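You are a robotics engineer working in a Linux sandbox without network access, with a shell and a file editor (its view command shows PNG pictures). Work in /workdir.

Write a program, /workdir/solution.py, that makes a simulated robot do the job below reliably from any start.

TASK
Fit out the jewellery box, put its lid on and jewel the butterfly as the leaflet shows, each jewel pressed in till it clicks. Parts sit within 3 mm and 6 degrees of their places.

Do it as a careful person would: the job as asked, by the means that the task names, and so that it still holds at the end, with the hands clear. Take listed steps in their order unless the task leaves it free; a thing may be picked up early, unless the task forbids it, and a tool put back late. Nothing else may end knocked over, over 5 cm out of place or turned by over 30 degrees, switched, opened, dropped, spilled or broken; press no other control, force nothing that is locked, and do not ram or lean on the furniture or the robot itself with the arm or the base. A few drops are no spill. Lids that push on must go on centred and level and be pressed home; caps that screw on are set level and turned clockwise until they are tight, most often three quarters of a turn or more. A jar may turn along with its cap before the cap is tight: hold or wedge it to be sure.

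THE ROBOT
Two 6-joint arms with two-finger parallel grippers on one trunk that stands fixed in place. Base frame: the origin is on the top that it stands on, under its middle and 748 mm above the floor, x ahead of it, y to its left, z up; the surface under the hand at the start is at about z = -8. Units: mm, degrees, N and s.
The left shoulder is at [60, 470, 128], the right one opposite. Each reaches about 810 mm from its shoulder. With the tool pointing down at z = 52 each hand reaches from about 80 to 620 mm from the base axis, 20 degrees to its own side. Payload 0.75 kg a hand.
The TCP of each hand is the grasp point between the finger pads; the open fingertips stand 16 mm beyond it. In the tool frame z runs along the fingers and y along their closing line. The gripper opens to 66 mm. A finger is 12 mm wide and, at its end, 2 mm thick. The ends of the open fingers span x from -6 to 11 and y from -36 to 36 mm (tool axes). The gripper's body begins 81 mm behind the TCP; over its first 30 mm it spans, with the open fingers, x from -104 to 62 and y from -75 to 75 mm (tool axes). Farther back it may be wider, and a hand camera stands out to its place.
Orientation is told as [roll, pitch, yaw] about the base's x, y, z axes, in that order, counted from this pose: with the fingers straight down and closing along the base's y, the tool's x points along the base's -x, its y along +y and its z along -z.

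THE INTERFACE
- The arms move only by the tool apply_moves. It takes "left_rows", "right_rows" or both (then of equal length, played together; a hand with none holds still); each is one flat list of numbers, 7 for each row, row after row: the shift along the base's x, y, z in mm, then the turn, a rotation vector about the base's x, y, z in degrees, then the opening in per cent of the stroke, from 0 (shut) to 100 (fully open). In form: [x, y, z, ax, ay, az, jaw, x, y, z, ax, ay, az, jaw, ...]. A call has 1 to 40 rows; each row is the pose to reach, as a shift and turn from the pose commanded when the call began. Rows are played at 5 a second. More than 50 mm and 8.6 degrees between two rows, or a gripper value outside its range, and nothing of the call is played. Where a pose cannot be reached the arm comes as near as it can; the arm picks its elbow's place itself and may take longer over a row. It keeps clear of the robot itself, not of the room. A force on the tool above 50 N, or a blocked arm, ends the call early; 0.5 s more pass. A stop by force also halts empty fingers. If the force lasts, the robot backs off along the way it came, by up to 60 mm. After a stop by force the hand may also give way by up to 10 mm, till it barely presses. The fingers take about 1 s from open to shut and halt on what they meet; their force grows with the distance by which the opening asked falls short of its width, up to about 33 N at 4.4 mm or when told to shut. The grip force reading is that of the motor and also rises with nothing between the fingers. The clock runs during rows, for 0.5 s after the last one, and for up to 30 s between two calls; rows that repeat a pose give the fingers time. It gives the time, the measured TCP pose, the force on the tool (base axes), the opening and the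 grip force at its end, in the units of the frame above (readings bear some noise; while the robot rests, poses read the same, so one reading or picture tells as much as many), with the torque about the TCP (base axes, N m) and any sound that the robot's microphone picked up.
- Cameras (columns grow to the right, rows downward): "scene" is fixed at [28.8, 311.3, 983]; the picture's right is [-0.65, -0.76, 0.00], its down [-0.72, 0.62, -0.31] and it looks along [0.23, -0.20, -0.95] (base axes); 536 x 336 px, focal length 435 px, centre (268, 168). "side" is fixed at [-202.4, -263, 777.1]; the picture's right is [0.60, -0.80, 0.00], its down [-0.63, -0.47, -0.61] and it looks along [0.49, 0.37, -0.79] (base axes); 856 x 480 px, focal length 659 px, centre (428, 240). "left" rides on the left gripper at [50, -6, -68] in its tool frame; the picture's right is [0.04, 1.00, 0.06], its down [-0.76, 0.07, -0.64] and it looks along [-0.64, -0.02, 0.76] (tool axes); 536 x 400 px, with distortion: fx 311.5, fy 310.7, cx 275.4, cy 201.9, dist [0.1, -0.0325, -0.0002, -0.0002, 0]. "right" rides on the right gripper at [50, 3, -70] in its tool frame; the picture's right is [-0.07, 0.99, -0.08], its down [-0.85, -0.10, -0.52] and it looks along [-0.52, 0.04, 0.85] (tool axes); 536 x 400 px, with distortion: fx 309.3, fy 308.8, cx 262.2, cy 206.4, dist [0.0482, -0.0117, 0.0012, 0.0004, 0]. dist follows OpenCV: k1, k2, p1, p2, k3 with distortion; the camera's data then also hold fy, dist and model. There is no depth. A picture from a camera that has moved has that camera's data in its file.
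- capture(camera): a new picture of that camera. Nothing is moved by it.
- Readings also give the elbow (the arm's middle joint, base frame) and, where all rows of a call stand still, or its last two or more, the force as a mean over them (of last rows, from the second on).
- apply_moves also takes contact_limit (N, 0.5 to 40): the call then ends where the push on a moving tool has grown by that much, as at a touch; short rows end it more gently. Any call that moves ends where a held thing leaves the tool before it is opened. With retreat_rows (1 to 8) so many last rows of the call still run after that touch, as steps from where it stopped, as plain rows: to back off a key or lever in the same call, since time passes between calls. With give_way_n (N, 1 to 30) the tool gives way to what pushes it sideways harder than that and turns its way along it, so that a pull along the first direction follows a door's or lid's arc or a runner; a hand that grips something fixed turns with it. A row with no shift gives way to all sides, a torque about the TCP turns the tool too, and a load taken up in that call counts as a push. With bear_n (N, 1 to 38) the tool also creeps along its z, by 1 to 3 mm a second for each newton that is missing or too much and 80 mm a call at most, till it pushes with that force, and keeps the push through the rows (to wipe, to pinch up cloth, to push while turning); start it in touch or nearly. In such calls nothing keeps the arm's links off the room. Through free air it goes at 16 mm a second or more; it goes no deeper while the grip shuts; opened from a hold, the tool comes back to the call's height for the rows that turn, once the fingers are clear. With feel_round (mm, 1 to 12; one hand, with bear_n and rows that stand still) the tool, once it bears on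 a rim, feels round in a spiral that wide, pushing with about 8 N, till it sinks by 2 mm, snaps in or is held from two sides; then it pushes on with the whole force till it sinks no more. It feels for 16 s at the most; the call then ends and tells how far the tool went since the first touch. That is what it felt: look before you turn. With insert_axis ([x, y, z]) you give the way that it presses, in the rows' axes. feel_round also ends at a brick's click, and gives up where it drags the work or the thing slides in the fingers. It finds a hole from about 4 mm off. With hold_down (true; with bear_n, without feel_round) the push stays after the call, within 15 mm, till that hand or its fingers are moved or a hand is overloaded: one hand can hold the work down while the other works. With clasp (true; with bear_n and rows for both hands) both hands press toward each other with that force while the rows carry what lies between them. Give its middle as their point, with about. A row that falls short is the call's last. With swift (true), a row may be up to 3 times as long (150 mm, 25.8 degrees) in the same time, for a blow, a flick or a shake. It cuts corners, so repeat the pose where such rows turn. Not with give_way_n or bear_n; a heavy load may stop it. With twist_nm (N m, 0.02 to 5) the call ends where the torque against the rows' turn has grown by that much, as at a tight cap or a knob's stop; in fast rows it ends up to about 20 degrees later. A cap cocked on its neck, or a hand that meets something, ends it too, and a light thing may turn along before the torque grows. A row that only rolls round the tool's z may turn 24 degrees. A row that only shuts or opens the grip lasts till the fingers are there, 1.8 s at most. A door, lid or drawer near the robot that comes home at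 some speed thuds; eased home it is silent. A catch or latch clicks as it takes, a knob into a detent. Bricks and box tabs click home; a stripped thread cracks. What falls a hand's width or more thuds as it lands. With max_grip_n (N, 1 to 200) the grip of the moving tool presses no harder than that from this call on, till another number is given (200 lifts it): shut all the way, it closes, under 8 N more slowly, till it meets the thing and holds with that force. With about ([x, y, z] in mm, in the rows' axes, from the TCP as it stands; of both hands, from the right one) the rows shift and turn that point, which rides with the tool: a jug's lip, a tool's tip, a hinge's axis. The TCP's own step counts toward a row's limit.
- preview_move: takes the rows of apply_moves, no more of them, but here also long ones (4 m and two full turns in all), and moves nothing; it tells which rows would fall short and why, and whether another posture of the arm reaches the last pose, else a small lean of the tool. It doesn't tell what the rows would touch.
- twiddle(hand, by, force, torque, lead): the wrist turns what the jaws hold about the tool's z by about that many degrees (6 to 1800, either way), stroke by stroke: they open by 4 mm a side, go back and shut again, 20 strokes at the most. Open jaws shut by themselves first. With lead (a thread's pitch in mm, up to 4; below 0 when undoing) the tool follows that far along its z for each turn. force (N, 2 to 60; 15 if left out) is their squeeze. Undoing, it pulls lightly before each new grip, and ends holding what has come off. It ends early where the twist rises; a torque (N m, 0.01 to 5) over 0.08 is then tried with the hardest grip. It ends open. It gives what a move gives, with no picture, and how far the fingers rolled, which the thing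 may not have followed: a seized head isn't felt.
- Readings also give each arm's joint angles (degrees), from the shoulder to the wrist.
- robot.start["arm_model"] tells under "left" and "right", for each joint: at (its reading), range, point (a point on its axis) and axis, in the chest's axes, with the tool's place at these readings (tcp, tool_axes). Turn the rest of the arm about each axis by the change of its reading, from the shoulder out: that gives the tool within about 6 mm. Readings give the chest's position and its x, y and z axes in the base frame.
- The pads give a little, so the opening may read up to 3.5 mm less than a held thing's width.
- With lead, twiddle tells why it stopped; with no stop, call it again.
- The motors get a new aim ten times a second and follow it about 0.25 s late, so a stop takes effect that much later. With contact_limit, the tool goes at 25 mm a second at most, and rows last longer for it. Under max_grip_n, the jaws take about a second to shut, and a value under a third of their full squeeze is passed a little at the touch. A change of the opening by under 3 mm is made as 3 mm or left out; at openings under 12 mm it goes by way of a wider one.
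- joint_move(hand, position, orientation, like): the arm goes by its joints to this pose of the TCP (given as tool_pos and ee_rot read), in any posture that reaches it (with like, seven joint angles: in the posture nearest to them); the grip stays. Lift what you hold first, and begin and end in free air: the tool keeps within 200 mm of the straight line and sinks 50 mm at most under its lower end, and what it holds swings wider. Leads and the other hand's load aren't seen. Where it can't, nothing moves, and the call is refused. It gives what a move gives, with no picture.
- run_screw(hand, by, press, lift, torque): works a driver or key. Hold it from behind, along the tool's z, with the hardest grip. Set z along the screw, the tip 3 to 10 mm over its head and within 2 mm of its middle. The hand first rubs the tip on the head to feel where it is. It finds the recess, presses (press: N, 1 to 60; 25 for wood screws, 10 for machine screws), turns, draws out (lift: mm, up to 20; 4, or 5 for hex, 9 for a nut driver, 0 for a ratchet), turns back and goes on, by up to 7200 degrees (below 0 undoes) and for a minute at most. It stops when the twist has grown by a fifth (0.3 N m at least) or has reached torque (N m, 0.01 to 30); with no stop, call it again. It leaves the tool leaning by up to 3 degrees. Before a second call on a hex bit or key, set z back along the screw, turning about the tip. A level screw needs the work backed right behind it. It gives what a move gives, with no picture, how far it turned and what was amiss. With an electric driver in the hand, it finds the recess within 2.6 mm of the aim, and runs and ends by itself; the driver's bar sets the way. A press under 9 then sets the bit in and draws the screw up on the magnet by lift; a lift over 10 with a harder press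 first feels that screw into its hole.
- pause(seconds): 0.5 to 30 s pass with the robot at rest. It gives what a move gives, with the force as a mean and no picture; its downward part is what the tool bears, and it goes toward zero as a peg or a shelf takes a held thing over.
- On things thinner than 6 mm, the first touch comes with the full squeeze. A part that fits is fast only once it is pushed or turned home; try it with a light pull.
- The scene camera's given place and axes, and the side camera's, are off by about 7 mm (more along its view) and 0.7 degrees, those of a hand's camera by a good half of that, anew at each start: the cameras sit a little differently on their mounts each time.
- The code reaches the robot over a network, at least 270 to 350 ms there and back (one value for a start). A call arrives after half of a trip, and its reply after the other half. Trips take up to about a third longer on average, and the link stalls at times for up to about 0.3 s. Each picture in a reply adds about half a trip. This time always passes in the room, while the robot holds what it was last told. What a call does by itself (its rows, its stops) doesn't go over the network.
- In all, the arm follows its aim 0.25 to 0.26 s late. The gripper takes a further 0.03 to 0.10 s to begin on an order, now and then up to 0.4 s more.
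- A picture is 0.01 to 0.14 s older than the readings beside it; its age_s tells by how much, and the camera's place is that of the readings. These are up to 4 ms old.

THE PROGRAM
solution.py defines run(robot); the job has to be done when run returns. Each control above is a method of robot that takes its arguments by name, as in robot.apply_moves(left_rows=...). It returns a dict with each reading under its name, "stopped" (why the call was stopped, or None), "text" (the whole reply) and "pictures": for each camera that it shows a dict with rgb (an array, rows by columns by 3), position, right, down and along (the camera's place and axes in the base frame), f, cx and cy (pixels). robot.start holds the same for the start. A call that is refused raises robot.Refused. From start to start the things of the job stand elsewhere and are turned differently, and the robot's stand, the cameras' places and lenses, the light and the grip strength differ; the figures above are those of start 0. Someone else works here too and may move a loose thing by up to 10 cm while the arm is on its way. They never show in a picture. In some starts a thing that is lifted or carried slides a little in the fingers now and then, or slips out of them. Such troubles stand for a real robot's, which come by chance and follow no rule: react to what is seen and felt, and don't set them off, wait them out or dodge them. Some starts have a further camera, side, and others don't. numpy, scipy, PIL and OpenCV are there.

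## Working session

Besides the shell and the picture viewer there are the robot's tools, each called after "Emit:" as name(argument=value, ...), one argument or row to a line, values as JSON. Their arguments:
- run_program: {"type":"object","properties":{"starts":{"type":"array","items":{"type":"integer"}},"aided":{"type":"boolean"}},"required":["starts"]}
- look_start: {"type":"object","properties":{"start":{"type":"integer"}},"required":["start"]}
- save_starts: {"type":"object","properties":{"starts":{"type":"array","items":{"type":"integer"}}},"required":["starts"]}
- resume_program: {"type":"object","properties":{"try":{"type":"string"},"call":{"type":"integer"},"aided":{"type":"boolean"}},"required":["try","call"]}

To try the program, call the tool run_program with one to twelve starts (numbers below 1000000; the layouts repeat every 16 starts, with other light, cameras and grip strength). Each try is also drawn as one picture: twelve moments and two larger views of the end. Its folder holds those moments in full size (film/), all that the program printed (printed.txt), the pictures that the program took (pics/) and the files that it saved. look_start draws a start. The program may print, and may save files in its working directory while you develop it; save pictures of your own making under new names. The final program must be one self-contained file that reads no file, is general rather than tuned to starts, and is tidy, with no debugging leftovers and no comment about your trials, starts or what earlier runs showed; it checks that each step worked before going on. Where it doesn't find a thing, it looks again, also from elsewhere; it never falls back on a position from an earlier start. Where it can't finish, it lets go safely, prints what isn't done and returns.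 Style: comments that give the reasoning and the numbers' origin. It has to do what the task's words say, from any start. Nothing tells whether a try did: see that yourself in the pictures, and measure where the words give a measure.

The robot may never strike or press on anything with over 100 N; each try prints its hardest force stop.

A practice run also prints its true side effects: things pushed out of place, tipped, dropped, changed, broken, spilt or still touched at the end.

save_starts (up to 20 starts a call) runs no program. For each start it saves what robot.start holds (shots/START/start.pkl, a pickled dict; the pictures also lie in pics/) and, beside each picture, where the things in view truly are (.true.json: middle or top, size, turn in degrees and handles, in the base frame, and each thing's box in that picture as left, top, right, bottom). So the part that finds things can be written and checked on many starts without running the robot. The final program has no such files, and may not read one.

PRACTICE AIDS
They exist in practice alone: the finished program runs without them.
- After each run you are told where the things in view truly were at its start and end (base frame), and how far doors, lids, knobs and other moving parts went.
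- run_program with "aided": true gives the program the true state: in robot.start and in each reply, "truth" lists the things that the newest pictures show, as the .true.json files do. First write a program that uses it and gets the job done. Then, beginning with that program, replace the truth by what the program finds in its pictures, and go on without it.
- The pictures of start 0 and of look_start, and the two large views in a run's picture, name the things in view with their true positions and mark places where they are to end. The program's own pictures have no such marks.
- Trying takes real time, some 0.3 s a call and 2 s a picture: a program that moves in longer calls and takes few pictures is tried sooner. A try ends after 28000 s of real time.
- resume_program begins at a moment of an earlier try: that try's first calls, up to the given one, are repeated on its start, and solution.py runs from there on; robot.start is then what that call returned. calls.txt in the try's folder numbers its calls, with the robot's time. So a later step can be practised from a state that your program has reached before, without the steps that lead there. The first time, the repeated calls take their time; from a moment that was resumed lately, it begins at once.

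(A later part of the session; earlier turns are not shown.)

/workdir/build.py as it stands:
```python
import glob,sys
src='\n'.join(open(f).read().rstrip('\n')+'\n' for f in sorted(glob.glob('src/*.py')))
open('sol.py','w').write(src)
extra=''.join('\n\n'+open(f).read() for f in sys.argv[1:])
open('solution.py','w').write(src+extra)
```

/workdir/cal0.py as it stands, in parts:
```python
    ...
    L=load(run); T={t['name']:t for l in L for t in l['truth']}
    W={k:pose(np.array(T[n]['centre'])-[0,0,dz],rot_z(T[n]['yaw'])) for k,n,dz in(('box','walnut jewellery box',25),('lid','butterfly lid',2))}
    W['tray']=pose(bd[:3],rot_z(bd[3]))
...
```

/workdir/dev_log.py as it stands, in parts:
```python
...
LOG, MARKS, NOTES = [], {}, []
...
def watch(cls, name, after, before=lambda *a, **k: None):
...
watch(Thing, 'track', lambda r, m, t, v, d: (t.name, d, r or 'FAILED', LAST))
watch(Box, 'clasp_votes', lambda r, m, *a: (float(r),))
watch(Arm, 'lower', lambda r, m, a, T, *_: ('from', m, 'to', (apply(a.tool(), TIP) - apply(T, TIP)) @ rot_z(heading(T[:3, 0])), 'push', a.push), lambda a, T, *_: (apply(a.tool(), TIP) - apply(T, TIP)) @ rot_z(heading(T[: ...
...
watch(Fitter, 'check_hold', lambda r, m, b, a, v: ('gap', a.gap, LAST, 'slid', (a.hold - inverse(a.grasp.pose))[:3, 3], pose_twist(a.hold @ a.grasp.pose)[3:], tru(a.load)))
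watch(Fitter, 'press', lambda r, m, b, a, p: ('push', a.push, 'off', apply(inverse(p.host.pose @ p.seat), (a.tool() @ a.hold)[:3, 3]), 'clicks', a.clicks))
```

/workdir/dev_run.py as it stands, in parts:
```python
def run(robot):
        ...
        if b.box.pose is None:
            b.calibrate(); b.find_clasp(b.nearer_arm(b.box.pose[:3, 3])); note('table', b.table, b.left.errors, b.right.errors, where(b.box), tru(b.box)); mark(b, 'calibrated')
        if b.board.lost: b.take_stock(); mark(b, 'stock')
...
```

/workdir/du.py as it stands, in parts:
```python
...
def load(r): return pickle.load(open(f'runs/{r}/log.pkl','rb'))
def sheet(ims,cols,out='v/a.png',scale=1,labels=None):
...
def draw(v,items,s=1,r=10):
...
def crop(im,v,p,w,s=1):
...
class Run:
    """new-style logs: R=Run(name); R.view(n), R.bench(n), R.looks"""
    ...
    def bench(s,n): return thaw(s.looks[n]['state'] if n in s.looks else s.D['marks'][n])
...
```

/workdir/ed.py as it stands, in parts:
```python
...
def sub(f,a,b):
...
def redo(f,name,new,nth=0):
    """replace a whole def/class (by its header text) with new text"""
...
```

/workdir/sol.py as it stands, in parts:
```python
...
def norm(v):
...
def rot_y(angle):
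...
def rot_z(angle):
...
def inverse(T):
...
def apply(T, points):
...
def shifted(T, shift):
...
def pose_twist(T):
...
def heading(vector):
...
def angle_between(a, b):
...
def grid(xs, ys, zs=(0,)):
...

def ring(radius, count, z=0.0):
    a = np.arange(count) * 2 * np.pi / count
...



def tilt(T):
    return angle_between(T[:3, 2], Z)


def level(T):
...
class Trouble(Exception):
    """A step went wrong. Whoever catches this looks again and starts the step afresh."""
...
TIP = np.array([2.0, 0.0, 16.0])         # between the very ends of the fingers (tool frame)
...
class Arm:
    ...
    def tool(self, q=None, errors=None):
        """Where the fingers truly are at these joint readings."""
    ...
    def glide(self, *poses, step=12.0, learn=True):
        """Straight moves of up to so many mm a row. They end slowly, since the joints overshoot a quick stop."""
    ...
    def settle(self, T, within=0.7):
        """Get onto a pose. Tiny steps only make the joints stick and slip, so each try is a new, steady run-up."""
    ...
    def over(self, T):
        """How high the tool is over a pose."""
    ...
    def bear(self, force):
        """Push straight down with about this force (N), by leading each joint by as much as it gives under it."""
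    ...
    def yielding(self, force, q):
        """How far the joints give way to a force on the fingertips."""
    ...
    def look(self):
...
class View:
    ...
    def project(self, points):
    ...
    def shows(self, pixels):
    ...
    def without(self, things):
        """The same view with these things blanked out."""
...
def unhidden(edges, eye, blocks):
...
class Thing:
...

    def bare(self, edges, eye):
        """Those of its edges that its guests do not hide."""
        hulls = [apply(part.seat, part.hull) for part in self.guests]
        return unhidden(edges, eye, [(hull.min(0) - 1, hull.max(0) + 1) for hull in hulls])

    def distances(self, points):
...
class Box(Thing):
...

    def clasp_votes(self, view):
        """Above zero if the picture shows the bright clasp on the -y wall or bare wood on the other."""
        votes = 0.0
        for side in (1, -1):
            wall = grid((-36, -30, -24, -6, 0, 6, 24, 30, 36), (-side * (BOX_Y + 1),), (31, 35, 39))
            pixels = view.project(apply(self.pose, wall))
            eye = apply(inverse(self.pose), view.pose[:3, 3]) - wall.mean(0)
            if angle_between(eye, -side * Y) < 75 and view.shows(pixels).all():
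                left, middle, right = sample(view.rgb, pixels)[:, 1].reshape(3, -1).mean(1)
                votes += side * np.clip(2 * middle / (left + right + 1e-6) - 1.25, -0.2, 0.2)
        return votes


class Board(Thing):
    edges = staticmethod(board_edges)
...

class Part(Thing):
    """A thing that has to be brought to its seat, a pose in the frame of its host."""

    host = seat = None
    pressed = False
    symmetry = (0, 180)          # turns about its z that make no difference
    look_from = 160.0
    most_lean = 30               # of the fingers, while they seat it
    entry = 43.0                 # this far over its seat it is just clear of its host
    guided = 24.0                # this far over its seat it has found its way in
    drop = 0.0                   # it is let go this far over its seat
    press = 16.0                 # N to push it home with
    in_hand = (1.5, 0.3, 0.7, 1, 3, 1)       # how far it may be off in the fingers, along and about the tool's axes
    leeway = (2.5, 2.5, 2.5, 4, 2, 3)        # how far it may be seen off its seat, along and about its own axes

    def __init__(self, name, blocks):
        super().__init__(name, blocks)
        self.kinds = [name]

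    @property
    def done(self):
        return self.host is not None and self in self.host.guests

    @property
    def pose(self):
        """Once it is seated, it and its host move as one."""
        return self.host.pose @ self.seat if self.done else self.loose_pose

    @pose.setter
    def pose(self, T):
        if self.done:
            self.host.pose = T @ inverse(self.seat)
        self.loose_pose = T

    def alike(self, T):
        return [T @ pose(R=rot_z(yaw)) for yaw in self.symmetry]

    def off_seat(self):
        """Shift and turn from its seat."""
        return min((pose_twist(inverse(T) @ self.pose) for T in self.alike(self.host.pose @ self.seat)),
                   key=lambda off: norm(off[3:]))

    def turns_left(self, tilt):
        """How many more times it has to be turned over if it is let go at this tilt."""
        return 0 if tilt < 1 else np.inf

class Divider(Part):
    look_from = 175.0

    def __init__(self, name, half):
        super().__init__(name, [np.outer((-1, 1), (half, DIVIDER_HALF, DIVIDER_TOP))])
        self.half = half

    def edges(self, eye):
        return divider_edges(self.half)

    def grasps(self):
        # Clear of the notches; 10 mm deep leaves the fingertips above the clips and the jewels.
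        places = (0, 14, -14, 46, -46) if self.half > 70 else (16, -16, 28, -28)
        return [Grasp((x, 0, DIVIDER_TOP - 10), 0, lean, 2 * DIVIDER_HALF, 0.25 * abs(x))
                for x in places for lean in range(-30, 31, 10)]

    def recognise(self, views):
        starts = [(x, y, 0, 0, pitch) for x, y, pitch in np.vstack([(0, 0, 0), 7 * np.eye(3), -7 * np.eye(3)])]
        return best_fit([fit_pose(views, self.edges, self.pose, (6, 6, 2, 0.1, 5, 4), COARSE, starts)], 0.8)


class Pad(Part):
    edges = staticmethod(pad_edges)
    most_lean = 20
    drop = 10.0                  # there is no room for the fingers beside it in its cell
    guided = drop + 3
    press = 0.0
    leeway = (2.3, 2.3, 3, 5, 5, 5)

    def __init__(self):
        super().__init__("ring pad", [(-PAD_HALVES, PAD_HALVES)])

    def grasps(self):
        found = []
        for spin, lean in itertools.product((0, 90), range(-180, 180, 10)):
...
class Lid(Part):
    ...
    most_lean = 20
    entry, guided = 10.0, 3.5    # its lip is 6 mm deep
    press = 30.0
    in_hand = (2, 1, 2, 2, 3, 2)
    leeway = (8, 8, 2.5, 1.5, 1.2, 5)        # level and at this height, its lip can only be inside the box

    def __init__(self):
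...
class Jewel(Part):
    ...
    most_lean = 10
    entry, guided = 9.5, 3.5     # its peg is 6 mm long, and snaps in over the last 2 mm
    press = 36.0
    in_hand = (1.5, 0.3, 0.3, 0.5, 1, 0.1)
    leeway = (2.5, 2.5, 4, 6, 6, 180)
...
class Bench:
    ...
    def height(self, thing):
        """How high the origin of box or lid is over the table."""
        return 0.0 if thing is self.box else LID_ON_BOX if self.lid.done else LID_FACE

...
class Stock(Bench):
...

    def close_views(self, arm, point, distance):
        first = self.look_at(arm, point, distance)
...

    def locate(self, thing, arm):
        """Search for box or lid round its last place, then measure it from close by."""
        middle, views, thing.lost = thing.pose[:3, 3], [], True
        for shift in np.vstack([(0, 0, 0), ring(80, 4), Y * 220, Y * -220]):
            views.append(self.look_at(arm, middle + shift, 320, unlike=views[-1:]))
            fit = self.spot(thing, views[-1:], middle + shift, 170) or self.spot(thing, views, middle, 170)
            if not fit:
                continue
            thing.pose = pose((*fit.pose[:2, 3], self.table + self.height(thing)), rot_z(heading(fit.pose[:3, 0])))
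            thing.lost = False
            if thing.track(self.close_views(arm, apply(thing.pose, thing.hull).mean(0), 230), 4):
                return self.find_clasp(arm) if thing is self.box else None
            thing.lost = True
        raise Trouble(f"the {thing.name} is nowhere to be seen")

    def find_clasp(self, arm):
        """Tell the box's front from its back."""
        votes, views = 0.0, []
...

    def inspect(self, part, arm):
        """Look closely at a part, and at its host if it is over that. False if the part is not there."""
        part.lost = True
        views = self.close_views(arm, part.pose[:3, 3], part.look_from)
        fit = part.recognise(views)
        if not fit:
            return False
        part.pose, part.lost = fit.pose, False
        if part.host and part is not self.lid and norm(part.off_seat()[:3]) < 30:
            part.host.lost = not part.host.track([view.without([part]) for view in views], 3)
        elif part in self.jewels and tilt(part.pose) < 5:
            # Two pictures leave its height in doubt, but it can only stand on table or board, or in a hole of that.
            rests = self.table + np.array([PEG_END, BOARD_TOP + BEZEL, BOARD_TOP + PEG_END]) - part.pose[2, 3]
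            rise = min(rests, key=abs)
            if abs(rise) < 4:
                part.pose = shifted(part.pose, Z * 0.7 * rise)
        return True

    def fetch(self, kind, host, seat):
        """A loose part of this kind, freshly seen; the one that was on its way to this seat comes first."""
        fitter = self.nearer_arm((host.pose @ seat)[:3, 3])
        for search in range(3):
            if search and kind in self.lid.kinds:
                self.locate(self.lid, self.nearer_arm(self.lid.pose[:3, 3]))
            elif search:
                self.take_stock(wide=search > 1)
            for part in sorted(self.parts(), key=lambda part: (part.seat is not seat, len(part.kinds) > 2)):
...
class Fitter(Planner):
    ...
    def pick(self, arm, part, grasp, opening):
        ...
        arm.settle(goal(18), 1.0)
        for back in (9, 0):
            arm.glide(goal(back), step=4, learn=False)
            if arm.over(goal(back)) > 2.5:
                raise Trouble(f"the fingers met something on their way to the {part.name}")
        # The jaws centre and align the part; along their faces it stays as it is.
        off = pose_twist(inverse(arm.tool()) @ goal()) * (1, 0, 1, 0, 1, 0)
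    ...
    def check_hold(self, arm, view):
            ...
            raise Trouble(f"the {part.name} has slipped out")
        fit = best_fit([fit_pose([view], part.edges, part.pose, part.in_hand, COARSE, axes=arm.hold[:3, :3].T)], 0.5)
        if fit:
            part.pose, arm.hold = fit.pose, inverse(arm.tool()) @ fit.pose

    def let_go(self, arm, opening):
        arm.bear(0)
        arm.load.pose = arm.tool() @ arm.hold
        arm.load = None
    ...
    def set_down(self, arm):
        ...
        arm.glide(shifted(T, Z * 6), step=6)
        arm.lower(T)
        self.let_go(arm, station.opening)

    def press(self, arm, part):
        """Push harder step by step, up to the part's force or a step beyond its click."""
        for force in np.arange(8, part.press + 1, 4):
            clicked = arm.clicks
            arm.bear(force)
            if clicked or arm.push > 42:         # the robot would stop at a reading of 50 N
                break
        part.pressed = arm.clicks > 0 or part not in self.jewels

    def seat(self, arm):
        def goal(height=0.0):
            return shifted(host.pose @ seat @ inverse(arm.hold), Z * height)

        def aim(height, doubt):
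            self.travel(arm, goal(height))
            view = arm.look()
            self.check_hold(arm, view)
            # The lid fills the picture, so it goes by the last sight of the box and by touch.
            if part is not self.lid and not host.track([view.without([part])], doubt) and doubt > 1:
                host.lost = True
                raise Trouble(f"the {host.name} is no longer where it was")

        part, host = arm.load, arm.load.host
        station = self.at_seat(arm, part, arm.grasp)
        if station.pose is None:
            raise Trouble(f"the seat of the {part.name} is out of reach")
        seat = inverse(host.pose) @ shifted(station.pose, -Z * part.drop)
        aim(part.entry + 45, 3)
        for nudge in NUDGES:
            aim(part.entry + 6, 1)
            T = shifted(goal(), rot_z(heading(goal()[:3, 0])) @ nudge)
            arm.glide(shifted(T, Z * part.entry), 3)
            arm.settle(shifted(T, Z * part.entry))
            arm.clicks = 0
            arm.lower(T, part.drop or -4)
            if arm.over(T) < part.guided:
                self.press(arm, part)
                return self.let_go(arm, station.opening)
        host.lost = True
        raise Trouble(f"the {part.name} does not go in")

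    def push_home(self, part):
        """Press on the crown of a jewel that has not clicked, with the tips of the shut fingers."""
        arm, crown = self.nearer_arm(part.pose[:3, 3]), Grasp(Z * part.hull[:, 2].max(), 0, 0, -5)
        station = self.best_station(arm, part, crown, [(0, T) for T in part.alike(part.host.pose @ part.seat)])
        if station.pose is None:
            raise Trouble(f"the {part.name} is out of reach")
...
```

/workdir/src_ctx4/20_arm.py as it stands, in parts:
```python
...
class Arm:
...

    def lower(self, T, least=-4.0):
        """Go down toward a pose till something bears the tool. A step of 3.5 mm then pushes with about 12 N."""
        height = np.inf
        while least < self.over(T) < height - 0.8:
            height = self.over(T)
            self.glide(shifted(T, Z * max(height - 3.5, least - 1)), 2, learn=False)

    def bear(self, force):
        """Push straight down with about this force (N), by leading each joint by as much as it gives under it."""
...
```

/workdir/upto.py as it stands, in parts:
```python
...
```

```bash
cd /workdir && cat > e2.py <<'EOF'
from ed import *
redo(20,'lower','''
    def lower(self, T, least=-4.0):
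        """Go down toward a pose, 3 mm at a time, till the tool trails as if something bore it with 4 N."""
        height, give = self.over(T), self.over(self.tool(self.q + self.yielding(-4 * Z, self.q)))
        while least < self.over(T) < height + give:
            height = min(height, self.over(T)) - 3
            self.glide(shifted(T, Z * height), step=2, learn=False)
''')
redo(45,'bare','''
    def bare(self, edges, eye):
        """Those of its edges that its guests do not hide."""
        return unhidden(edges, eye, [bounds(apply(part.seat, part.hull), 1) for part in self.guests])
''')
sub(10,'''def ring(radius''','''def bounds(points, margin=0.0):
    return np.array([points.min(0) - margin, points.max(0) + margin])


def ring(radius''')
sub(10,'''


def tilt(T)''','''

def tilt(T)''')
redo(45,'clasp_votes','''
    def clasp_votes(self, view):
        """Above zero if the picture shows the bright clasp on the -y wall or bare wood on the other."""
        votes = 0.0
        for side in (1, -1):
            wall = grid((-6, 0, 6, -36, -30, -24, 24, 30, 36), (-side * (BOX_Y + 1),), (31, 35, 39))
            pixels = view.project(apply(self.pose, wall)).reshape(3, -1, 2)
            eye = apply(inverse(self.pose), view.pose[:3, 3]) - wall.mean(0)
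            seen = view.shows(pixels).all(1)
            if angle_between(eye, -side * Y) < 75 and seen[0] and seen[1:].any():
                middle, *beside = sample(view.rgb, pixels[seen])[..., 1].mean(1)
                votes += side * np.clip(middle / (np.mean(beside) + 1e-6) - 1.25, -0.2, 0.2)
        return votes
''')
redo(45,'Part','''
class Part(Thing):
    """A thing that has to be brought to its seat, a pose in the frame of its host."""

    host = seat = None
    pressed = False
    symmetry = (0, 180)          # turns about its z that make no difference
    look_from = 160.0
    sight_lines = (-Z, -Z)       # the ways to look at it, in its own frame
    most_lean = 30               # of the fingers, while they seat it
    drop = 0.0                   # it is let go this far over its seat
    guided = 3.5                 # this far over that, it has found its way in
    press = 16.0                 # N to push it home with
    leeway = (2.5, 2.5, 2.5, 4, 2, 3)        # how far it may be seen off its seat, along and about its own axes

    def __init__(self, name, blocks):
        super().__init__(name, blocks)
        self.kinds = [name]

    @property
    def done(self):
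        return self.host is not None and self in self.host.guests

    @property
    def pose(self):
        """Once it is seated, it and its host move as one."""
        return self.host.pose @ self.seat if self.done else self.loose_pose

    @pose.setter
    def pose(self, T):
        if self.done:
            self.host.pose = T @ inverse(self.seat)
        self.loose_pose = T

    def alike(self, T):
        return [T @ pose(R=rot_z(yaw)) for yaw in self.symmetry]

    def off_seat(self):
        """Shift and turn from its seat."""
        return min((pose_twist(inverse(T) @ self.pose) for T in self.alike(self.host.pose @ self.seat)),
                   key=lambda off: norm(off[3:]))

    def turns_left(self, tilt):
        """How many more times it has to be turned over if it is let go at this tilt."""
        return 0 if tilt < 1 else np.inf

    def in_hand(self, view, grip):
        """Fits of how it sits in the fingers. The grip has the tool's axes and lies where the fingers press."""
        return [fit_pose([view], self.edges, self.pose, self.slack, COARSE, axes=grip)]

    def in_box(self, views):
        """A fit of it standing in its seat, where the box and the other parts hide much of it; or None."""
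        def edges(eye):
            return unhidden(self.edges(eye), eye, blocks)

        hulls = [grid(*block.T) for block in self.host.blocks] + [apply(p.seat, p.hull) for p in self.host.guests]
        blocks = [bounds(apply(inverse(self.seat), hull)) for hull in hulls]
        return best_fit([fit_pose(views, edges, self.host.pose @ self.seat, (2, 2, 1, 0.5, 0.3, 2), FINE)], 0.8)
''')
redo(45,'Divider','''
class Divider(Part):
    look_from = 200.0
    sight_lines = ((0, 0.45, -1), (0, -0.45, -1))
    guided = 6.0

    def __init__(self, name, half):
        super().__init__(name, [np.outer((-1, 1), (half, DIVIDER_HALF, DIVIDER_TOP))])
        self.half = half
        # It has only a millimetre of play, so it goes in aslant, well clear of the wall at its lower end. That end
        # then nudges the box ahead of itself while the other end comes down, which therefore cannot miss.
        rim, slant = BOX_TOP - FLOOR, rot_y(-np.degrees(6 / half))
        self.way_in = [pose((x, 0, z - DIVIDER_TOP), R) @ pose(Z * DIVIDER_TOP) for x, z, R in (
            (3, rim + 10, slant), (3, rim + 1, slant), (-2, rim - 1, slant),
            (-3.5, rim - 6, np.eye(3)), (-3, 4, np.eye(3)))]

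    def edges(self, eye):
        return divider_edges(self.half)

    def grasps(self):
        # Clear of the notches; 10 mm deep leaves the fingertips above the clips and the jewels.
        places = (0, 14, -14, 46, -46) if self.half > 70 else (16, -16, 28, -28)
        return [Grasp((x, 0, DIVIDER_TOP - 10), 0, lean, 2 * DIVIDER_HALF, 0.25 * abs(x))
                for x in places for lean in range(-30, 31, 10)]

    def in_hand(self, view, grip):
        # It is seen end on, so a slide cannot be told from a swivel; but it swivels far more easily.
        return [fit_pose([view], self.edges, self.pose @ grip @ pose(R=rot_y(swivel)) @ inverse(grip),
                         (0.4, 0.3, 0.4, 0.5, 4, 1), COARSE, axes=grip) for swivel in (0, 7, -7, 14, -14, 21, -21)]

    def recognise(self, views):
        starts = [(x, y, 0, 0, pitch) for x, y, pitch in np.vstack([(0, 0, 0), 7 * np.eye(3), -7 * np.eye(3)])]
        return best_fit([fit_pose(views, self.edges, self.pose, (6, 6, 3, 0.1, 6, 4), COARSE, starts)], 0.8)
''')
sub(45,'''    drop = 10.0                  # there is no room for the fingers beside it in its cell
    guided = drop + 3
    press = 0.0
''','''    drop = 9.0                   # there is no room for the open fingers beside it in its cell
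    way_in = [pose(Z * 44), pose(Z * drop)]
    press = 0.0
''')
sub(45,'''    def turns_left(self, tilt):
        return tilt / 40''','''    def in_hand(self, view, grip):
        return []                # the fingers squash it out of shape

    def turns_left(self, tilt):
        return tilt / 40''')
sub(45,'''    entry, guided = 10.0, 3.5    # its lip is 6 mm deep
    press = 30.0
    in_hand = (2, 1, 2, 2, 3, 2)
    leeway = (8, 8, 2.5, 1.5, 1.2, 5)        # level and at this height, its lip can only be inside the box
''','''    way_in = [pose(Z * 10)]      # its lip is 6 mm deep
    press = 30.0
    slack = (2, 1, 2, 2, 3, 2)               # how far it may be off in the fingers, along and about the tool's axes
    leeway = (150, 150, 2.5, 1.5, 1.2, 60)   # level and at this height, its lip can only be inside the box
''')
sub(45,'''    entry, guided = 9.5, 3.5     # its peg is 6 mm long, and snaps in over the last 2 mm
    press = 36.0
    in_hand = (''','''    way_in = [pose(Z * 9.5)]     # its peg is 6 mm long, and snaps in over the last 2 mm
    press = 36.0
    slack = (''')
sub(50,'LID_ON_BOX if self.lid.done else LID_FACE','LID_ON_BOX if self.lid.pressed else LID_FACE')
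redo(60,'close_views','''
    def close_views(self, arm, point, distance, ways=(-Z, -Z)):
        first = self.look_at(arm, point, distance, ways[0])
        return [first, self.look_at(arm, point, distance, ways[1], unlike=[first])]
''')
redo(60,'locate','''
    def locate(self, thing, arm):
        """Search for box or lid round its last place, then measure it from close by."""
        middle, facing, views, thing.lost = thing.pose[:3, 3], thing.pose[:3, 0], [], True
        for shift in np.vstack([(0, 0, 0), ring(80, 4), Y * 220, Y * -220]):
            views.append(self.look_at(arm, middle + shift, 320, unlike=views[-1:]))
            fit = self.spot(thing, views[-1:], middle + shift, 170) or self.spot(thing, views, middle, 170)
            if not fit:
                continue
            # The box looks alike both ways round, but being pushed does not turn it that far.
            yaw = heading(fit.pose[:3, 0]) + 180 * (thing is self.box and fit.pose[:3, 0] @ facing < 0)
            thing.pose, thing.lost = pose((*fit.pose[:2, 3], self.table + self.height(thing)), rot_z(yaw)), False
            thing.lost = not thing.track(self.close_views(arm, apply(thing.pose, thing.hull).mean(0), 230), 4)
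            if not thing.lost:
                return
        raise Trouble(f"the {thing.name} is nowhere to be seen")
''')
redo(60,'find_clasp','''
    def find_clasp(self):
        """Tell the box's front from its back, by the pictures from all round it and if need be by more."""
        views = [view for thing, view, seen in self.sightings
                 if thing is self.box and norm((view.pose @ seen - self.box.pose)[:3, 3]) < 5]
        for side in (1, -1, 1, -1, 0):
            votes = sum(self.box.clasp_votes(view) for view in views)
            if abs(votes) > 0.3 * abs(side):
                self.box.pose = self.box.pose @ pose(R=rot_z(180 * (votes < 0)))
                return
            wall = apply(self.box.pose, (0, side * BOX_Y, 35))
            views.append(self.look_at(self.nearer_arm(wall), wall, 230, self.box.pose[:3, :3] @ (0, -side, -1),
                                      views[-2:]))
        raise Trouble("the clasp cannot be made out")
''')
redo(60,'inspect','''
    def inspect(self, part, arm):
        """Look closely at a part, and at its host if it is in or on that. False if the part is not there."""
        part.lost, host, fit = True, part.host, None
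        ways = np.array(part.sight_lines) @ rot_z(heading(part.pose[:3, 0])).T
        views = self.close_views(arm, part.pose[:3, 3], part.look_from, ways)
        hosted = host and part is not self.lid and norm(part.off_seat()[:3]) < 30
        if hosted:
            place = inverse(host.pose) @ part.pose
            if not host.track([view.without([part]) for view in views], 3):
                self.locate(host, arm)
                views = self.close_views(arm, (host.pose @ place)[:3, 3], part.look_from, ways)
            part.pose = host.pose @ place
            fit = part.in_box(views) if host is self.box else None
        fit = fit or part.recognise(views)
        if not fit:
            return False
        part.pose, part.lost = fit.pose, False
        if part in self.jewels and tilt(part.pose) < 5 and not hosted:
            # Two pictures leave its height in doubt, but it can only stand on table or board, or in a hole of that.
            rests = self.table + np.array([PEG_END, BOARD_TOP + BEZEL, BOARD_TOP + PEG_END]) - part.pose[2, 3]
            rise = min(rests, key=abs)
            if abs(rise) < 4:
                part.pose = shifted(part.pose, Z * 0.7 * rise)
        return True
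''')
sub(80,'''        for back in (9, 0):
            arm.glide(goal(back), step=4, learn=False)
            if arm.over(goal(back)) > 2.5:
                raise Trouble(f"the fingers met something on their way to the {part.name}")
''','''        arm.glide(goal(), step=4, learn=False)
        arm.lower(goal(), 1.5)
        if arm.over(goal()) > 2.5:
            raise Trouble(f"the fingers met something on their way to the {part.name}")
''')
sub(80,'''        fit = best_fit([fit_pose([view], part.edges, part.pose, part.in_hand, COARSE, axes=arm.hold[:3, :3].T)], 0.5)
''','''        fit = best_fit(part.in_hand(view, inverse(arm.hold) @ pose(TIP - 4 * Z)), 0.5)
''')
sub(80,'''    def let_go(self, arm, opening):
        arm.bear(0)
''','''    def let_go(self, arm, opening):
''')
sub(80,'''        arm.lower(T)
        self.let_go''','''        arm.lower(T)
        arm.bear(0)
        self.let_go''')
redo(80,'press','''
    def press(self, arm, part):
        """Push harder step by step, up to the part's force or a step beyond its click."""
        for force in np.arange(8, part.press + 1, 4):
            clicked = arm.clicks
            arm.bear(force)
            if clicked or force + 4 > part.press or arm.push > 42:       # the robot would stop at a reading of 50 N
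                arm.bear(0)
                break
        part.pressed = arm.clicks > 0 or part not in self.jewels
''')
redo(80,'seat','''
    def seat(self, arm):
        def goal(stage, nudge=(0, 0, 0)):
            return host.pose @ seat @ shifted(stage, nudge) @ inverse(arm.hold)

        def aim(height, doubt):
            self.travel(arm, goal(part.way_in[0], Z * height))
            view = arm.look()
            self.check_hold(arm, view)
            # The lid fills the picture, so it goes by the last sight of the box and by touch.
            if part is not self.lid and not host.track([view.without([part])], doubt) and doubt > 1:
                host.lost = True
                raise Trouble(f"the {host.name} is no longer where it was")

        part, host = arm.load, arm.load.host
        station = self.at_seat(arm, part, arm.grasp)
        if station.pose is None:
            raise Trouble(f"the seat of the {part.name} is out of reach")
        seat = inverse(host.pose) @ shifted(station.pose, -Z * part.drop)
        for nudge in NUDGES:
            aim(45, 3)
            aim(6, 1)
            way = [goal(stage, nudge) for stage in part.way_in]
            arm.glide(way[0], step=3)
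            arm.settle(way[0])
            arm.clicks = 0
            if way[1:]:
                arm.glide(*way[1:], step=1.5, learn=False)
            end = shifted(way[-1], Z * (part.drop - part.way_in[-1][2, 3]))
            arm.lower(end, -5 if part.press else 1)
            if -4.5 < arm.over(end) < part.guided:
                self.press(arm, part)
                return self.let_go(arm, station.opening)
            arm.glide(shifted(arm.tool(), Z * (8 - arm.over(way[0]))), step=4)
        host.lost = True
        raise Trouble(f"the {part.name} does not go in")
''')
sub('dev_run.py','b.find_clasp(b.nearer_arm(b.box.pose[:3, 3]))','b.find_clasp()')
sub('dev_log.py',"watch(Box, 'clasp_votes', lambda r, m, *a: (float(r),))","watch(Stock, 'find_clasp', lambda r, m, b: (np.array([b.box.clasp_votes(v) * 10 for t, v, _ in b.sightings if t is b.box]),))\nwatch(Part, 'in_box', lambda r, m, *a: (LAST,))")
sub('dev_log.py',"('push', a.push, 'off'","('push', LOG[-2]['r'][a.name + '_wrist_force'][2], 'off'")
EOF
python3 e2.py && echo "UPTO = 5" > upto.py && python3 build.py dev_log.py upto.py dev_run.py && python3 -c "import solution" && sed -n '/def fit(self/,/return False/p' sol.py
```

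```text
    def fit(self, kind, host, seat):
        """Bring a part of this kind to its seat. True once it is seen there, pressed home."""
        troubles = 0
        for _ in range(14):
            try:
                if troubles:
                    self.recover()
                if host.lost:
                    self.locate(host, self.nearer_arm(host.pose[:3, 3]))
                part = self.fetch(kind, host, seat)
                if host.lost:
                    continue
                if (np.abs(part.off_seat()) > part.leeway).any():
                    self.carry(part)
                elif part in self.jewels and not part.pressed:
                    self.push_home(part)
                else:
                    host.guests.append(part)
                    return True
            except (Trouble, self.robot.Refused) as trouble:
                print(f"{trouble}; looking again")
                troubles += 1
                if troubles > 5:
                    break
        return False
```

```bash
cd /workdir && export OMP_NUM_THREADS=1 && cat > t20.py <<'EOF'
from du import *; from sol import *; import sol,re
np.set_printoptions(precision=1)
_bf=sol.best_fit
def bf(fits,l):
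    global L; L=max(fits,key=lambda f:f.share); return _bf(fits,l)
sol.best_fit=bf
ims=[];lab=[]
for s in (32,35,36,39,40,43):
    R=Run(f'017_start{s}')
    for line in open(f'runs/017_start{s}/notes.txt'):
        if ' inspect ' in line and ' off ' in line and ('ring pad' in line or 'div' in line):
            n=int(line.split()[0]); ns=[k for k in R.looks if k<=n][-2:]
            b=R.bench(n); V=[R.view(k,b) for k in ns]
            p=[p for p in b.parts() if p.lost and p.host is not None and not p.done][0]
            for q in [p]+b.box.guests: q.seat=shifted(q.seat,Z)
            ok=b.box.track([v.without([p]) for v in V],3)
            p.in_box(V)
            print(s,n,p.name,ok,'%.2f/%d'%(L.share,L.found),L.values[:6],re.findall('TRUE.*off',line))
            if p is b.pad and len(ims)<12:
                for v in V: ims.append(crop(draw(v,[(L.pose,p.edges)],2,r=14),v,L.pose[:3,3],150,2)); lab.append(f'{s} {n}')
sheet(ims,4,labels=lab)
EOF
python3 t20.py
```

```text
32 208 long divider True 0.96/163 [-0.2  0.5  1.4  0.   0.1  0. ] ['TRUE long divi [338 186  16] y-143 t0 off']
32 254 long divider True 0.93/162 [-1.2  0.5  1.4  0.  -0.   0. ] ['TRUE long divi [339 187  16] y-143 t0 off']
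32 297 long divider True 0.49/87 [ 0.   2.7 -0.5 -0.   0.2 -1.1] ['TRUE long divi [340 186  35] y-144 t15 off']
32 339 long divider True 0.95/166 [0.2 0.4 1.2 0.  0.1 0.1] ['TRUE long divi [338 186  16] y-143 t0 off']
32 386 long divider True 0.92/159 [-0.7  0.4  0.9  0.   0.1 -0.1] ['TRUE long divi [339 187  16] y-143 t0 off']
32 430 long divider True 0.96/165 [-1.1  0.6  1.4  0.   0.  -0. ] ['TRUE long divi [339 187  16] y-143 t0 off']
32 475 long divider True 0.97/166 [-1.2  0.6  1.5  0.   0.   0. ] ['TRUE long divi [339 187  16] y-143 t0 off']
32 523 long divider True 0.94/162 [-1.   0.6  1.3  0.   0.   0. ] ['TRUE long divi [339 187  16] y-143 t0 off']
32 567 long divider True 0.96/166 [-1.2  0.4  1.4  0.   0.  -0.1] ['TRUE long divi [339 187  16] y-143 t0 off']
32 613 long divider True 0.96/167 [-1.   0.6  1.4  0.   0.1 -0. ] ['TRUE long divi [339 187  16] y-143 t0 off']
32 656 long divider True 0.98/170 [-1.1  0.5  1.5  0.   0.  -0. ] ['TRUE long divi [339 187  16] y-143 t0 off']
32 699 long divider True 0.96/165 [-1.   0.3  1.5  0.  -0.1 -0.2] ['TRUE long divi [338 187  16] y-143 t0 off']
32 745 long divider True 0.98/169 [-0.5  0.4  1.3  0.   0.  -0. ] ['TRUE long divi [338 187  16] y-143 t0 off']
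36 175 long divider True 0.90/185 [-0.3  0.3  0.9  0.1  0.  -0. ] ['TRUE long divi [271 317  17] y177 t0 off']
36 223 short divider True 0.52/68 [-2.7  0.6  0.7 -0.  -0.1 -0.8] ['TRUE short div [242 321  37] y-93 t22 off']
36 608 short divider True 0.47/61 [-1.8 -2.2 -0.   0.  -0.  -2.2] ['TRUE short div [248 318  35] y-95 t22 off']
39 171 long divider True 0.95/183 [ 0.2 -0.3  1.1 -0.   0.   0.1] ['TRUE long divi [297 223  19] y91 t0 off']
39 220 long divider True 0.95/189 [ 0.3 -0.3  1.  -0.   0.2  0. ] ['TRUE long divi [297 223  19] y91 t0 off']
39 340 short divider True 0.66/85 [ 2.2 -0.4 -0.9  0.  -0.1  0. ] ['TRUE short div [293 252  38] y1 t22 off']
39 406 short divider True 0.48/62 [ 3.2 -1.1  0.5  0.  -0.  -1.1] ['TRUE short div [303 253  39] y-1 t23 off']
39 458 short divider True 0.57/74 [ 3.9 -0.1  2.6 -0.  -0.  -0. ] ['TRUE short div [293 252  38] y-179 t22 off']
39 506 short divider True 1.00/124 [-0.5  0.3  0.4  0.   0.  -0.1] ['TRUE short div [297 252  19] y-179 t0 off']
39 552 short divider True 1.00/124 [-0.6  0.6  0.6  0.   0.  -0.2] ['TRUE short div [297 194  19] y-180 t0 off']
39 643 ring pad False 0.33/65 [-1.4  2.3  2.  -0.   0.  -0.1] ['TRUE purple ri [349 223  20] y-89 t0 off']
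39 666 ring pad False 0.29/70 [-0.5  2.3 -0.1  0.   0.  -0.8] ['TRUE purple ri [349 223  20] y-89 t0 off']
39 670 ring pad False 0.37/75 [-1.2 -2.3  0.1 -0.  -0.  -0.1] ['TRUE purple ri [349 223  20] y-89 t0 off']
39 684 ring pad True 0.73/164 [-0.7 -2.1  0.8 -0.1 -0.   0.4] ['TRUE purple ri [349 223  20] y-89 t0 off']
40 190 long divider True 0.95/179 [-0.   0.2  1.1 -0.1  0.1  0. ] ['TRUE long divi [293 136  15] y-85 t0 off']
40 237 long divider True 0.96/181 [ 0.3  0.2  1.3 -0.1  0.1  0.3] ['TRUE long divi [293 137  15] y-85 t0 off']
40 279 long divider True 0.96/178 [-0.4  0.6  1.4 -0.1  0.1  0.1] ['TRUE long divi [292 138  15] y-85 t0 off']
40 322 long divider True 0.94/177 [-0.4 -0.   1.3 -0.1  0.1  0.1] ['TRUE long divi [292 138  15] y-85 t0 off']
40 368 long divider True 0.93/173 [-0.4  0.2  1.3 -0.1  0.1 -0. ] ['TRUE long divi [292 140  15] y95 t0 off']
40 421 long divider True 0.95/176 [-0.4  0.2  1.2  0.1 -0.1  0. ] ['TRUE long divi [292 138  15] y95 t0 off']
40 475 short divider True 1.00/136 [ 0.7 -0.2  0.5  0.1  0.   0.2] ['TRUE short div [289 167  15] y-175 t0 off']
40 528 short divider True 0.47/64 [ 1.6 -0.4 -0.1  0.  -0.1 -0.3] ['TRUE short div [292 109  34] y5 t22 off']
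40 571 short divider True 0.99/134 [-0.7  0.3  1.  -0.1 -0.2 -0.2] ['TRUE short div [295 110  15] y-175 t0 off']
40 637 ring pad True 0.51/106 [ 0.5  2.4  0.3 -0.1 -0.   0.4] ['TRUE purple ri [319 142  17] y-84 t0 off']
40 648 ring pad True 0.55/124 [-0.4  1.3  0.9  0.4  0.   1. ] ['TRUE purple ri [319 142  17] y-84 t0 off']
40 671 ring pad True 0.55/132 [ 0.7  1.9 -0.   0.1 -0.   0.3] ['TRUE purple ri [319 142  17] y-84 t0 off']
40 675 ring pad True 0.53/126 [-1.5  2.2 -1.1  0.1  0.   0.5] ['TRUE purple ri [319 142  17] y-84 t0 off']
40 680 ring pad True 0.51/116 [ 0.4  0.7 -0.3  0.2 -0.   0.7] ['TRUE purple ri [319 142  17] y-84 t0 off']
40 690 ring pad True 0.57/132 [-0.1  1.3  0.7  0.3  0.   0.7] ['TRUE purple ri [319 142  17] y-84 t0 off']
40 712 ring pad True 0.51/119 [ 0.2  1.9  0.2  0.1 -0.   0.5] ['TRUE purple ri [319 142  17] y-84 t0 off']
40 772 ring pad True 0.50/121 [ 0.2  1.9  0.   0.  -0.   0.2] ['TRUE purple ri [319 142  17] y-84 t0 off']
40 776 ring pad True 0.51/115 [-0.4  2.1  1.3 -0.1 -0.   1.1] ['TRUE purple ri [319 142  17] y-84 t0 off']
40 799 ring pad True 0.46/105 [ 0.6  1.3 -0.8  0.  -0.   1.3] ['TRUE purple ri [319 142  17] y-84 t0 off']
40 803 ring pad True 0.52/116 [-0.4  2.   1.6 -0.1 -0.   1.1] ['TRUE purple ri [319 142  17] y-84 t0 off']
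40 853 ring pad True 0.50/112 [ 0.3  1.4  0.2  0.  -0.   1.1] ['TRUE purple ri [319 142  17] y-84 t0 off']
40 857 ring pad True 0.53/118 [-0.1  2.   1.6 -0.  -0.   0.9] ['TRUE purple ri [319 142  17] y-84 t0 off']
40 876 ring pad True 0.53/125 [ 2.8  1.9  0.6  0.1 -0.  -0.1] ['TRUE purple ri [318 145  17] y-85 t0 off']
43 171 long divider True 0.58/114 [-0.8 -0.2 -0.8  0.  -0.2 -0.3] ['TRUE long divi [352 192  41] y164 t14 off']
43 236 long divider True 0.92/188 [ 0.7 -0.5  0.7  0.1  0.1  0. ] ['TRUE long divi [352 192  22] y164 t0 off']
43 286 short divider True 1.00/136 [-0.5 -0.7  0.6 -0.  -0.   0. ] ['TRUE short div [379 184  22] y-106 t0 off']
43 339 short divider True 1.00/136 [-0.4 -0.1  0.4 -0.1  0.1 -0. ] ['TRUE short div [324 200  22] y74 t0 off']
43 408 ring pad True 0.73/153 [ 1.3 -0.9  0.4 -0.4  0.  -1.2] ['TRUE purple ri [344 163  24] y163 t0 off']
43 419 ring pad True 0.70/165 [ 1.5 -1.1  1.6 -0.1  0.  -1.6] ['TRUE purple ri [344 163  24] y163 t0 off']
43 430 ring pad True 0.69/139 [ 1.1 -0.6 -0.3 -0.2  0.  -1.4] ['TRUE purple ri [344 163  24] y163 t0 off']
43 440 ring pad True 0.69/138 [ 1.4 -0.9  0.6 -0.3  0.  -1.3] ['TRUE purple ri [344 163  24] y163 t0 off']
43 451 ring pad True 0.68/153 [ 1.5 -1.1  1.5 -0.2  0.  -1.6] ['TRUE purple ri [344 163  24] y163 t0 off']
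43 462 ring pad True 0.74/158 [ 1.3 -1.   0.7 -0.4  0.  -1.3] ['TRUE purple ri [344 163  24] y163 t0 off']
```

View /workdir/v/a.png

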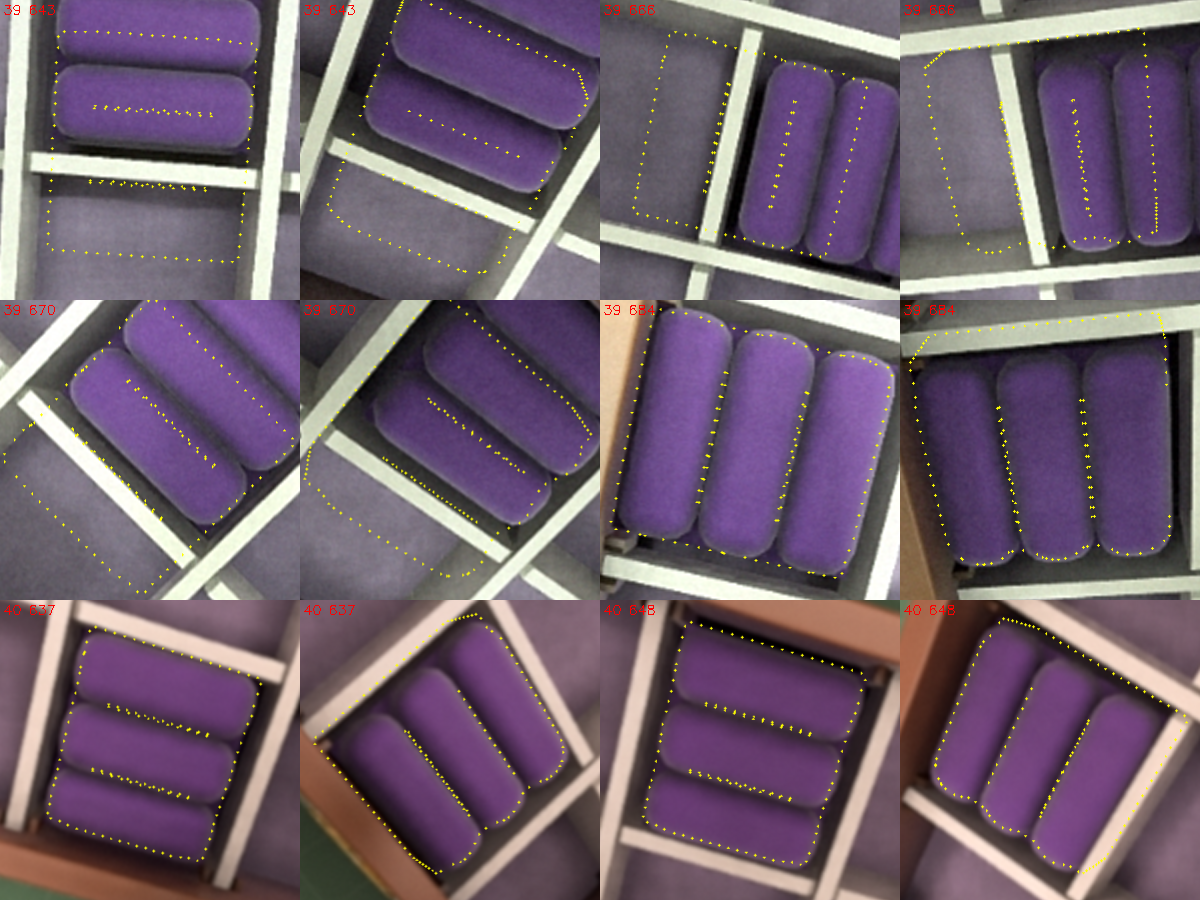

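```bash
cd /workdir && export OMP_NUM_THREADS=1 && cat > t21.py <<'EOF'
from du import *; from sol import *; import sol,re
np.set_printoptions(precision=1)
_bf=sol.best_fit
def bf(fits,l):
    global L; L=max(fits,key=lambda f:f.share); return _bf(fits,l)
sol.best_fit=bf
def roll_edges(sign,shrink,eye):
    rolls=[Outline(np.vstack([BALL * (8.1-shrink) + (x, y, 7.4) for x in (-14.4, 14.4)]),eye) for y in sorted((-16.7, 0, 16.7),key=lambda y:abs(y-eye[1]))]
    E=[]
    for k,r in enumerate(rolls):
        e=r.edges(sign,2.5)
        for o in rolls[:k]: e=select(e,~o.covers(e))
        E.append(e)
    return join(*E)
ims=[];lab=[]
for s in (39,40,43):
    R=Run(f'017_start{s}')
    for line in open(f'runs/017_start{s}/notes.txt'):
        if ' inspect ' in line and ' off ' in line and ('ring pad' in line):
            n=int(line.split()[0]); ns=[k for k in R.looks if k<=n][-2:]
            b=R.bench(n); V=[R.view(k,b) for k in ns]
            p=b.pad
            for q in [p]+b.box.guests: q.seat=shifted(q.seat,Z)
            ok=b.box.track([v.without([p]) for v in V],3); o=[]
            T={t['name']:t for v in V for t in v.truth}; 
            bx=T.get('walnut jewellery box'); pd=T['purple ring pad']
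            for sign,sh in ((BRIGHTER,0),(BRIGHTER,0.5),(ANY,0.3),(PURPLE,0)):
                p.edges=partial(roll_edges,sign,sh); p.in_box(V); o+=['%.2f/%d'%(L.share,L.found),L.values[[0,1,2,5]]]
            print(s,n,ok,*o,bx and np.subtract(pd['centre'],bx['centre'])@rot_z(bx['yaw']))
EOF
python3 t21.py
```

```text
39 643 False 0.37/85 [-0.4  2.4  1.8 -0.9] 0.36/87 [-2.1  0.2 -2.6 -0.6] 0.53/131 [-2.2 -0.3 -0.9 -0.2] 0.19/44 [-1.2  1.4  0.8 -0.3] [ -1. -31.   0.]
39 666 False 0.23/61 [-1.6 -1.3 -0.7  2.6] 0.37/97 [-1.4  2.6  0.2 -0.5] 0.60/161 [-0.4 -3.1  0.9 -0.8] 0.23/61 [-0.6  2.   0.1 -0.5] [ -1. -31.   0.]
39 670 False 0.35/96 [-2.1 -1.7  0.8 -1. ] 0.39/103 [-2.  -2.1  0.6 -1. ] 0.58/154 [-1.7 -2.5  2.2 -0.8] 0.22/59 [-1.1 -2.9  0.  -1.4] [ -1. -31.   0.]
39 684 True 0.64/178 [-0.5 -1.6  3.2  0.5] 0.73/195 [-0.7 -2.2  2.9  0.3] 0.78/213 [-1.1 -2.   3.4  0.5] 0.61/167 [-0.5 -1.5  0.4  0.2] [ -1. -31.   0.]
40 637 True 0.60/155 [1.4 2.2 1.1 0.8] 0.58/151 [0.3 2.1 3.4 1.1] 0.68/180 [1.  1.9 2.2 0.7] 0.62/166 [ 0.9  2.3 -1.1  1. ] [ -0.4 -27.1   1. ]
40 648 True 0.54/141 [-0.1  1.8  3.2  1.3] 0.64/170 [-1.8  0.9  2.5  0.7] 0.69/186 [-0.3  2.1  4.1  1. ] 0.59/154 [ 0.2  1.  -0.5  0.8] [ -0.4 -27.1   1. ]
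40 671 True 0.60/162 [1.4 1.3 0.8 1. ] 0.70/184 [0.1 1.5 3.9 0.5] 0.68/180 [0.3 1.4 2.9 0.6] 0.58/156 [ 0.7  2.2 -1.4  1.1] [ -0.4 -27.1   1. ]
40 675 True 0.65/180 [-1.5  1.8  1.9  0.7] 0.75/202 [-0.3  2.   4.1  0.5] 0.72/195 [-0.6  1.9  3.4  0.6] 0.60/167 [-1.   2.9 -0.2  0.8] [ -0.4 -27.1   1. ]
40 680 True 0.56/146 [0.5 1.2 2.1 0.8] 0.62/163 [0.4 1.1 3.  1. ] 0.70/187 [-0.   1.9  3.6  0.8] 0.66/171 [ 0.7  1.  -0.4  1. ] [ -0.4 -27.1   1. ]
40 690 True 0.54/142 [0.3 1.6 2.7 1.3] 0.64/171 [-0.1  1.2  3.2  0.8] 0.64/172 [-0.1  1.7  3.3  2. ] 0.61/160 [ 0.4  1.  -1.1  0.8] [ -0.4 -27.1   1. ]
40 712 True 0.59/160 [1.1 1.4 1.  1.2] 0.65/172 [0.  1.4 3.8 0.8] 0.65/172 [0.3 1.4 2.8 0.8] 0.56/153 [ 0.6  2.2 -1.   0.9] [ -0.4 -27.1   1. ]
40 772 True 0.61/166 [1.1 1.4 1.2 1. ] 0.71/188 [-0.   1.5  4.3  0.4] 0.67/177 [0.2 1.5 3.2 0.4] 0.56/151 [ 0.1  2.3 -0.9  0.7] [ -0.4 -27.1   1. ]
40 776 True 0.60/147 [-1.3  2.   1.7  0.6] 0.61/154 [-0.5  1.9  3.3  0.7] 0.69/176 [-1.1  1.8  2.5  0.9] 0.66/164 [-1.   2.  -0.3  0.7] [ -0.4 -27.1   1. ]
40 799 True 0.60/162 [0.7 1.3 1.4 0.8] 0.68/179 [-0.   1.4  3.7  0.5] 0.67/178 [0.3 1.3 2.7 0.4] 0.63/170 [ 0.5  2.1 -1.2  0.6] [ -0.4 -27.1   1. ]
40 803 True 0.61/150 [-1.2  2.   1.8  0.7] 0.62/155 [-0.4  1.9  3.4  0.6] 0.72/183 [-0.9  1.7  2.8  0.9] 0.65/161 [-0.9  1.9 -0.2  0.5] [ -0.4 -27.1   1. ]
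40 853 True 0.61/166 [1.1 1.3 1.1 1.2] 0.64/170 [0.1 1.4 4.  0.5] 0.65/172 [0.2 1.4 3.  0.6] 0.58/157 [ 0.3  2.2 -1.   0.8] [ -0.4 -27.1   1. ]
40 857 True 0.59/145 [-1.1  1.9  2.   0.8] 0.65/163 [-0.3  1.8  3.8  0.7] 0.73/182 [-0.9  1.7  2.8  0.9] 0.63/154 [-0.8  2.  -0.3  0.8] [ -0.4 -27.1   1. ]
40 876 True 0.57/157 [ 2.5  2.   2.8 -0.4] 0.67/178 [ 1.7  2.   4.3 -0.4] 0.72/197 [ 2.3  2.   3.2 -0.5] 0.59/161 [ 2.5  2.8  0.5 -0.1] [  2.7 -26.3   1. ]
43 408 True 0.67/164 [ 1.8 -1.6  3.5 -1.3] 0.85/211 [ 0.7 -0.8  2.5 -1.5] 0.91/228 [ 0.9 -1.   2.2 -0.7] 0.85/207 [ 1.4 -0.9 -0.2 -1.4] [  1.5 -30.8   1. ]
43 419 True 0.66/180 [ 1.7 -1.2  2.9 -1.6] 0.73/194 [ 1.6 -0.9  3.3 -1.7] 0.84/226 [ 1.4 -1.2  3.7 -1.5] 0.71/193 [ 1.9 -1.5  0.5 -1.4] [  1.5 -30.8   1. ]
43 430 True 0.67/163 [ 1.7 -1.6  3.3 -1.2] 0.78/194 [ 0.8 -0.9  2.8 -1.2] 0.89/225 [ 1.3 -1.1  2.5 -1.1] 0.79/193 [ 1.3 -0.9 -0.2 -1.5] [  1.5 -30.8   1. ]
43 440 True 0.69/169 [ 1.9 -1.6  3.3 -1.3] 0.74/185 [ 2.4 -0.9  2.9 -1.1] 0.90/226 [ 1.4 -1.   2.2 -1. ] 0.74/182 [ 1.4 -0.7 -0.3 -1.5] [  1.5 -30.8   1. ]
43 451 True 0.65/177 [ 1.7 -1.2  3.  -1.8] 0.77/205 [ 1.5 -0.9  3.4 -1.6] 0.87/234 [ 1.4 -1.2  3.7 -1.4] 0.76/206 [ 2.  -1.4  0.6 -1.5] [  1.5 -30.8   1. ]
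43 462 True 0.67/165 [ 1.8 -1.7  3.4 -1.3] 0.80/201 [ 0.7 -0.9  2.7 -1.3] 0.89/225 [ 1.2 -1.1  2.5 -1.3] 0.80/195 [ 1.4 -0.9 -0.  -1.5] [  1.5 -30.8   1. ]
```

```bash
cd /workdir && export OMP_NUM_THREADS=1 && cat > t22.py <<'EOF'
from du import *; from sol import *; import sol,re
ims=[];lab=[]
for s in (39,40,43):
    R=Run(f'017_start{s}')
    k=0
    for n in R.looks:
        b=R.bench(n)
        if b.working and b.working.load is b.pad and k<2:
            v=R.view(n); k+=1
            ims.append(crop(draw(v,[(b.pad.pose,b.pad.edges)],1,r=8),v,b.pad.pose[:3,3],400,1)); lab.append(f'{s} {n} gap {v.gap} {np.round(b.working.hold[:3,0],1)}')
for s in (39,40,43):
    R=Run(f'017_start{s}')
    for line in open(f'runs/017_start{s}/notes.txt'):
        if ' inspect ' in line and 'ring pad' in line:
            n=int(line.split()[0]); break
    b=R.bench([k for k in R.looks if k>n][0])
    for k in [k for k in R.looks if k<=n][-1:]:
        v=R.view(k); ims.append(crop(draw(v,[(b.pad.pose,b.pad.edges)],3,r=14),v,b.pad.pose[:3,3],133,3)); lab.append(f'{s} {k}')
sheet(ims,3,labels=lab)
EOF
python3 t22.py
```

```text
(no output)
```

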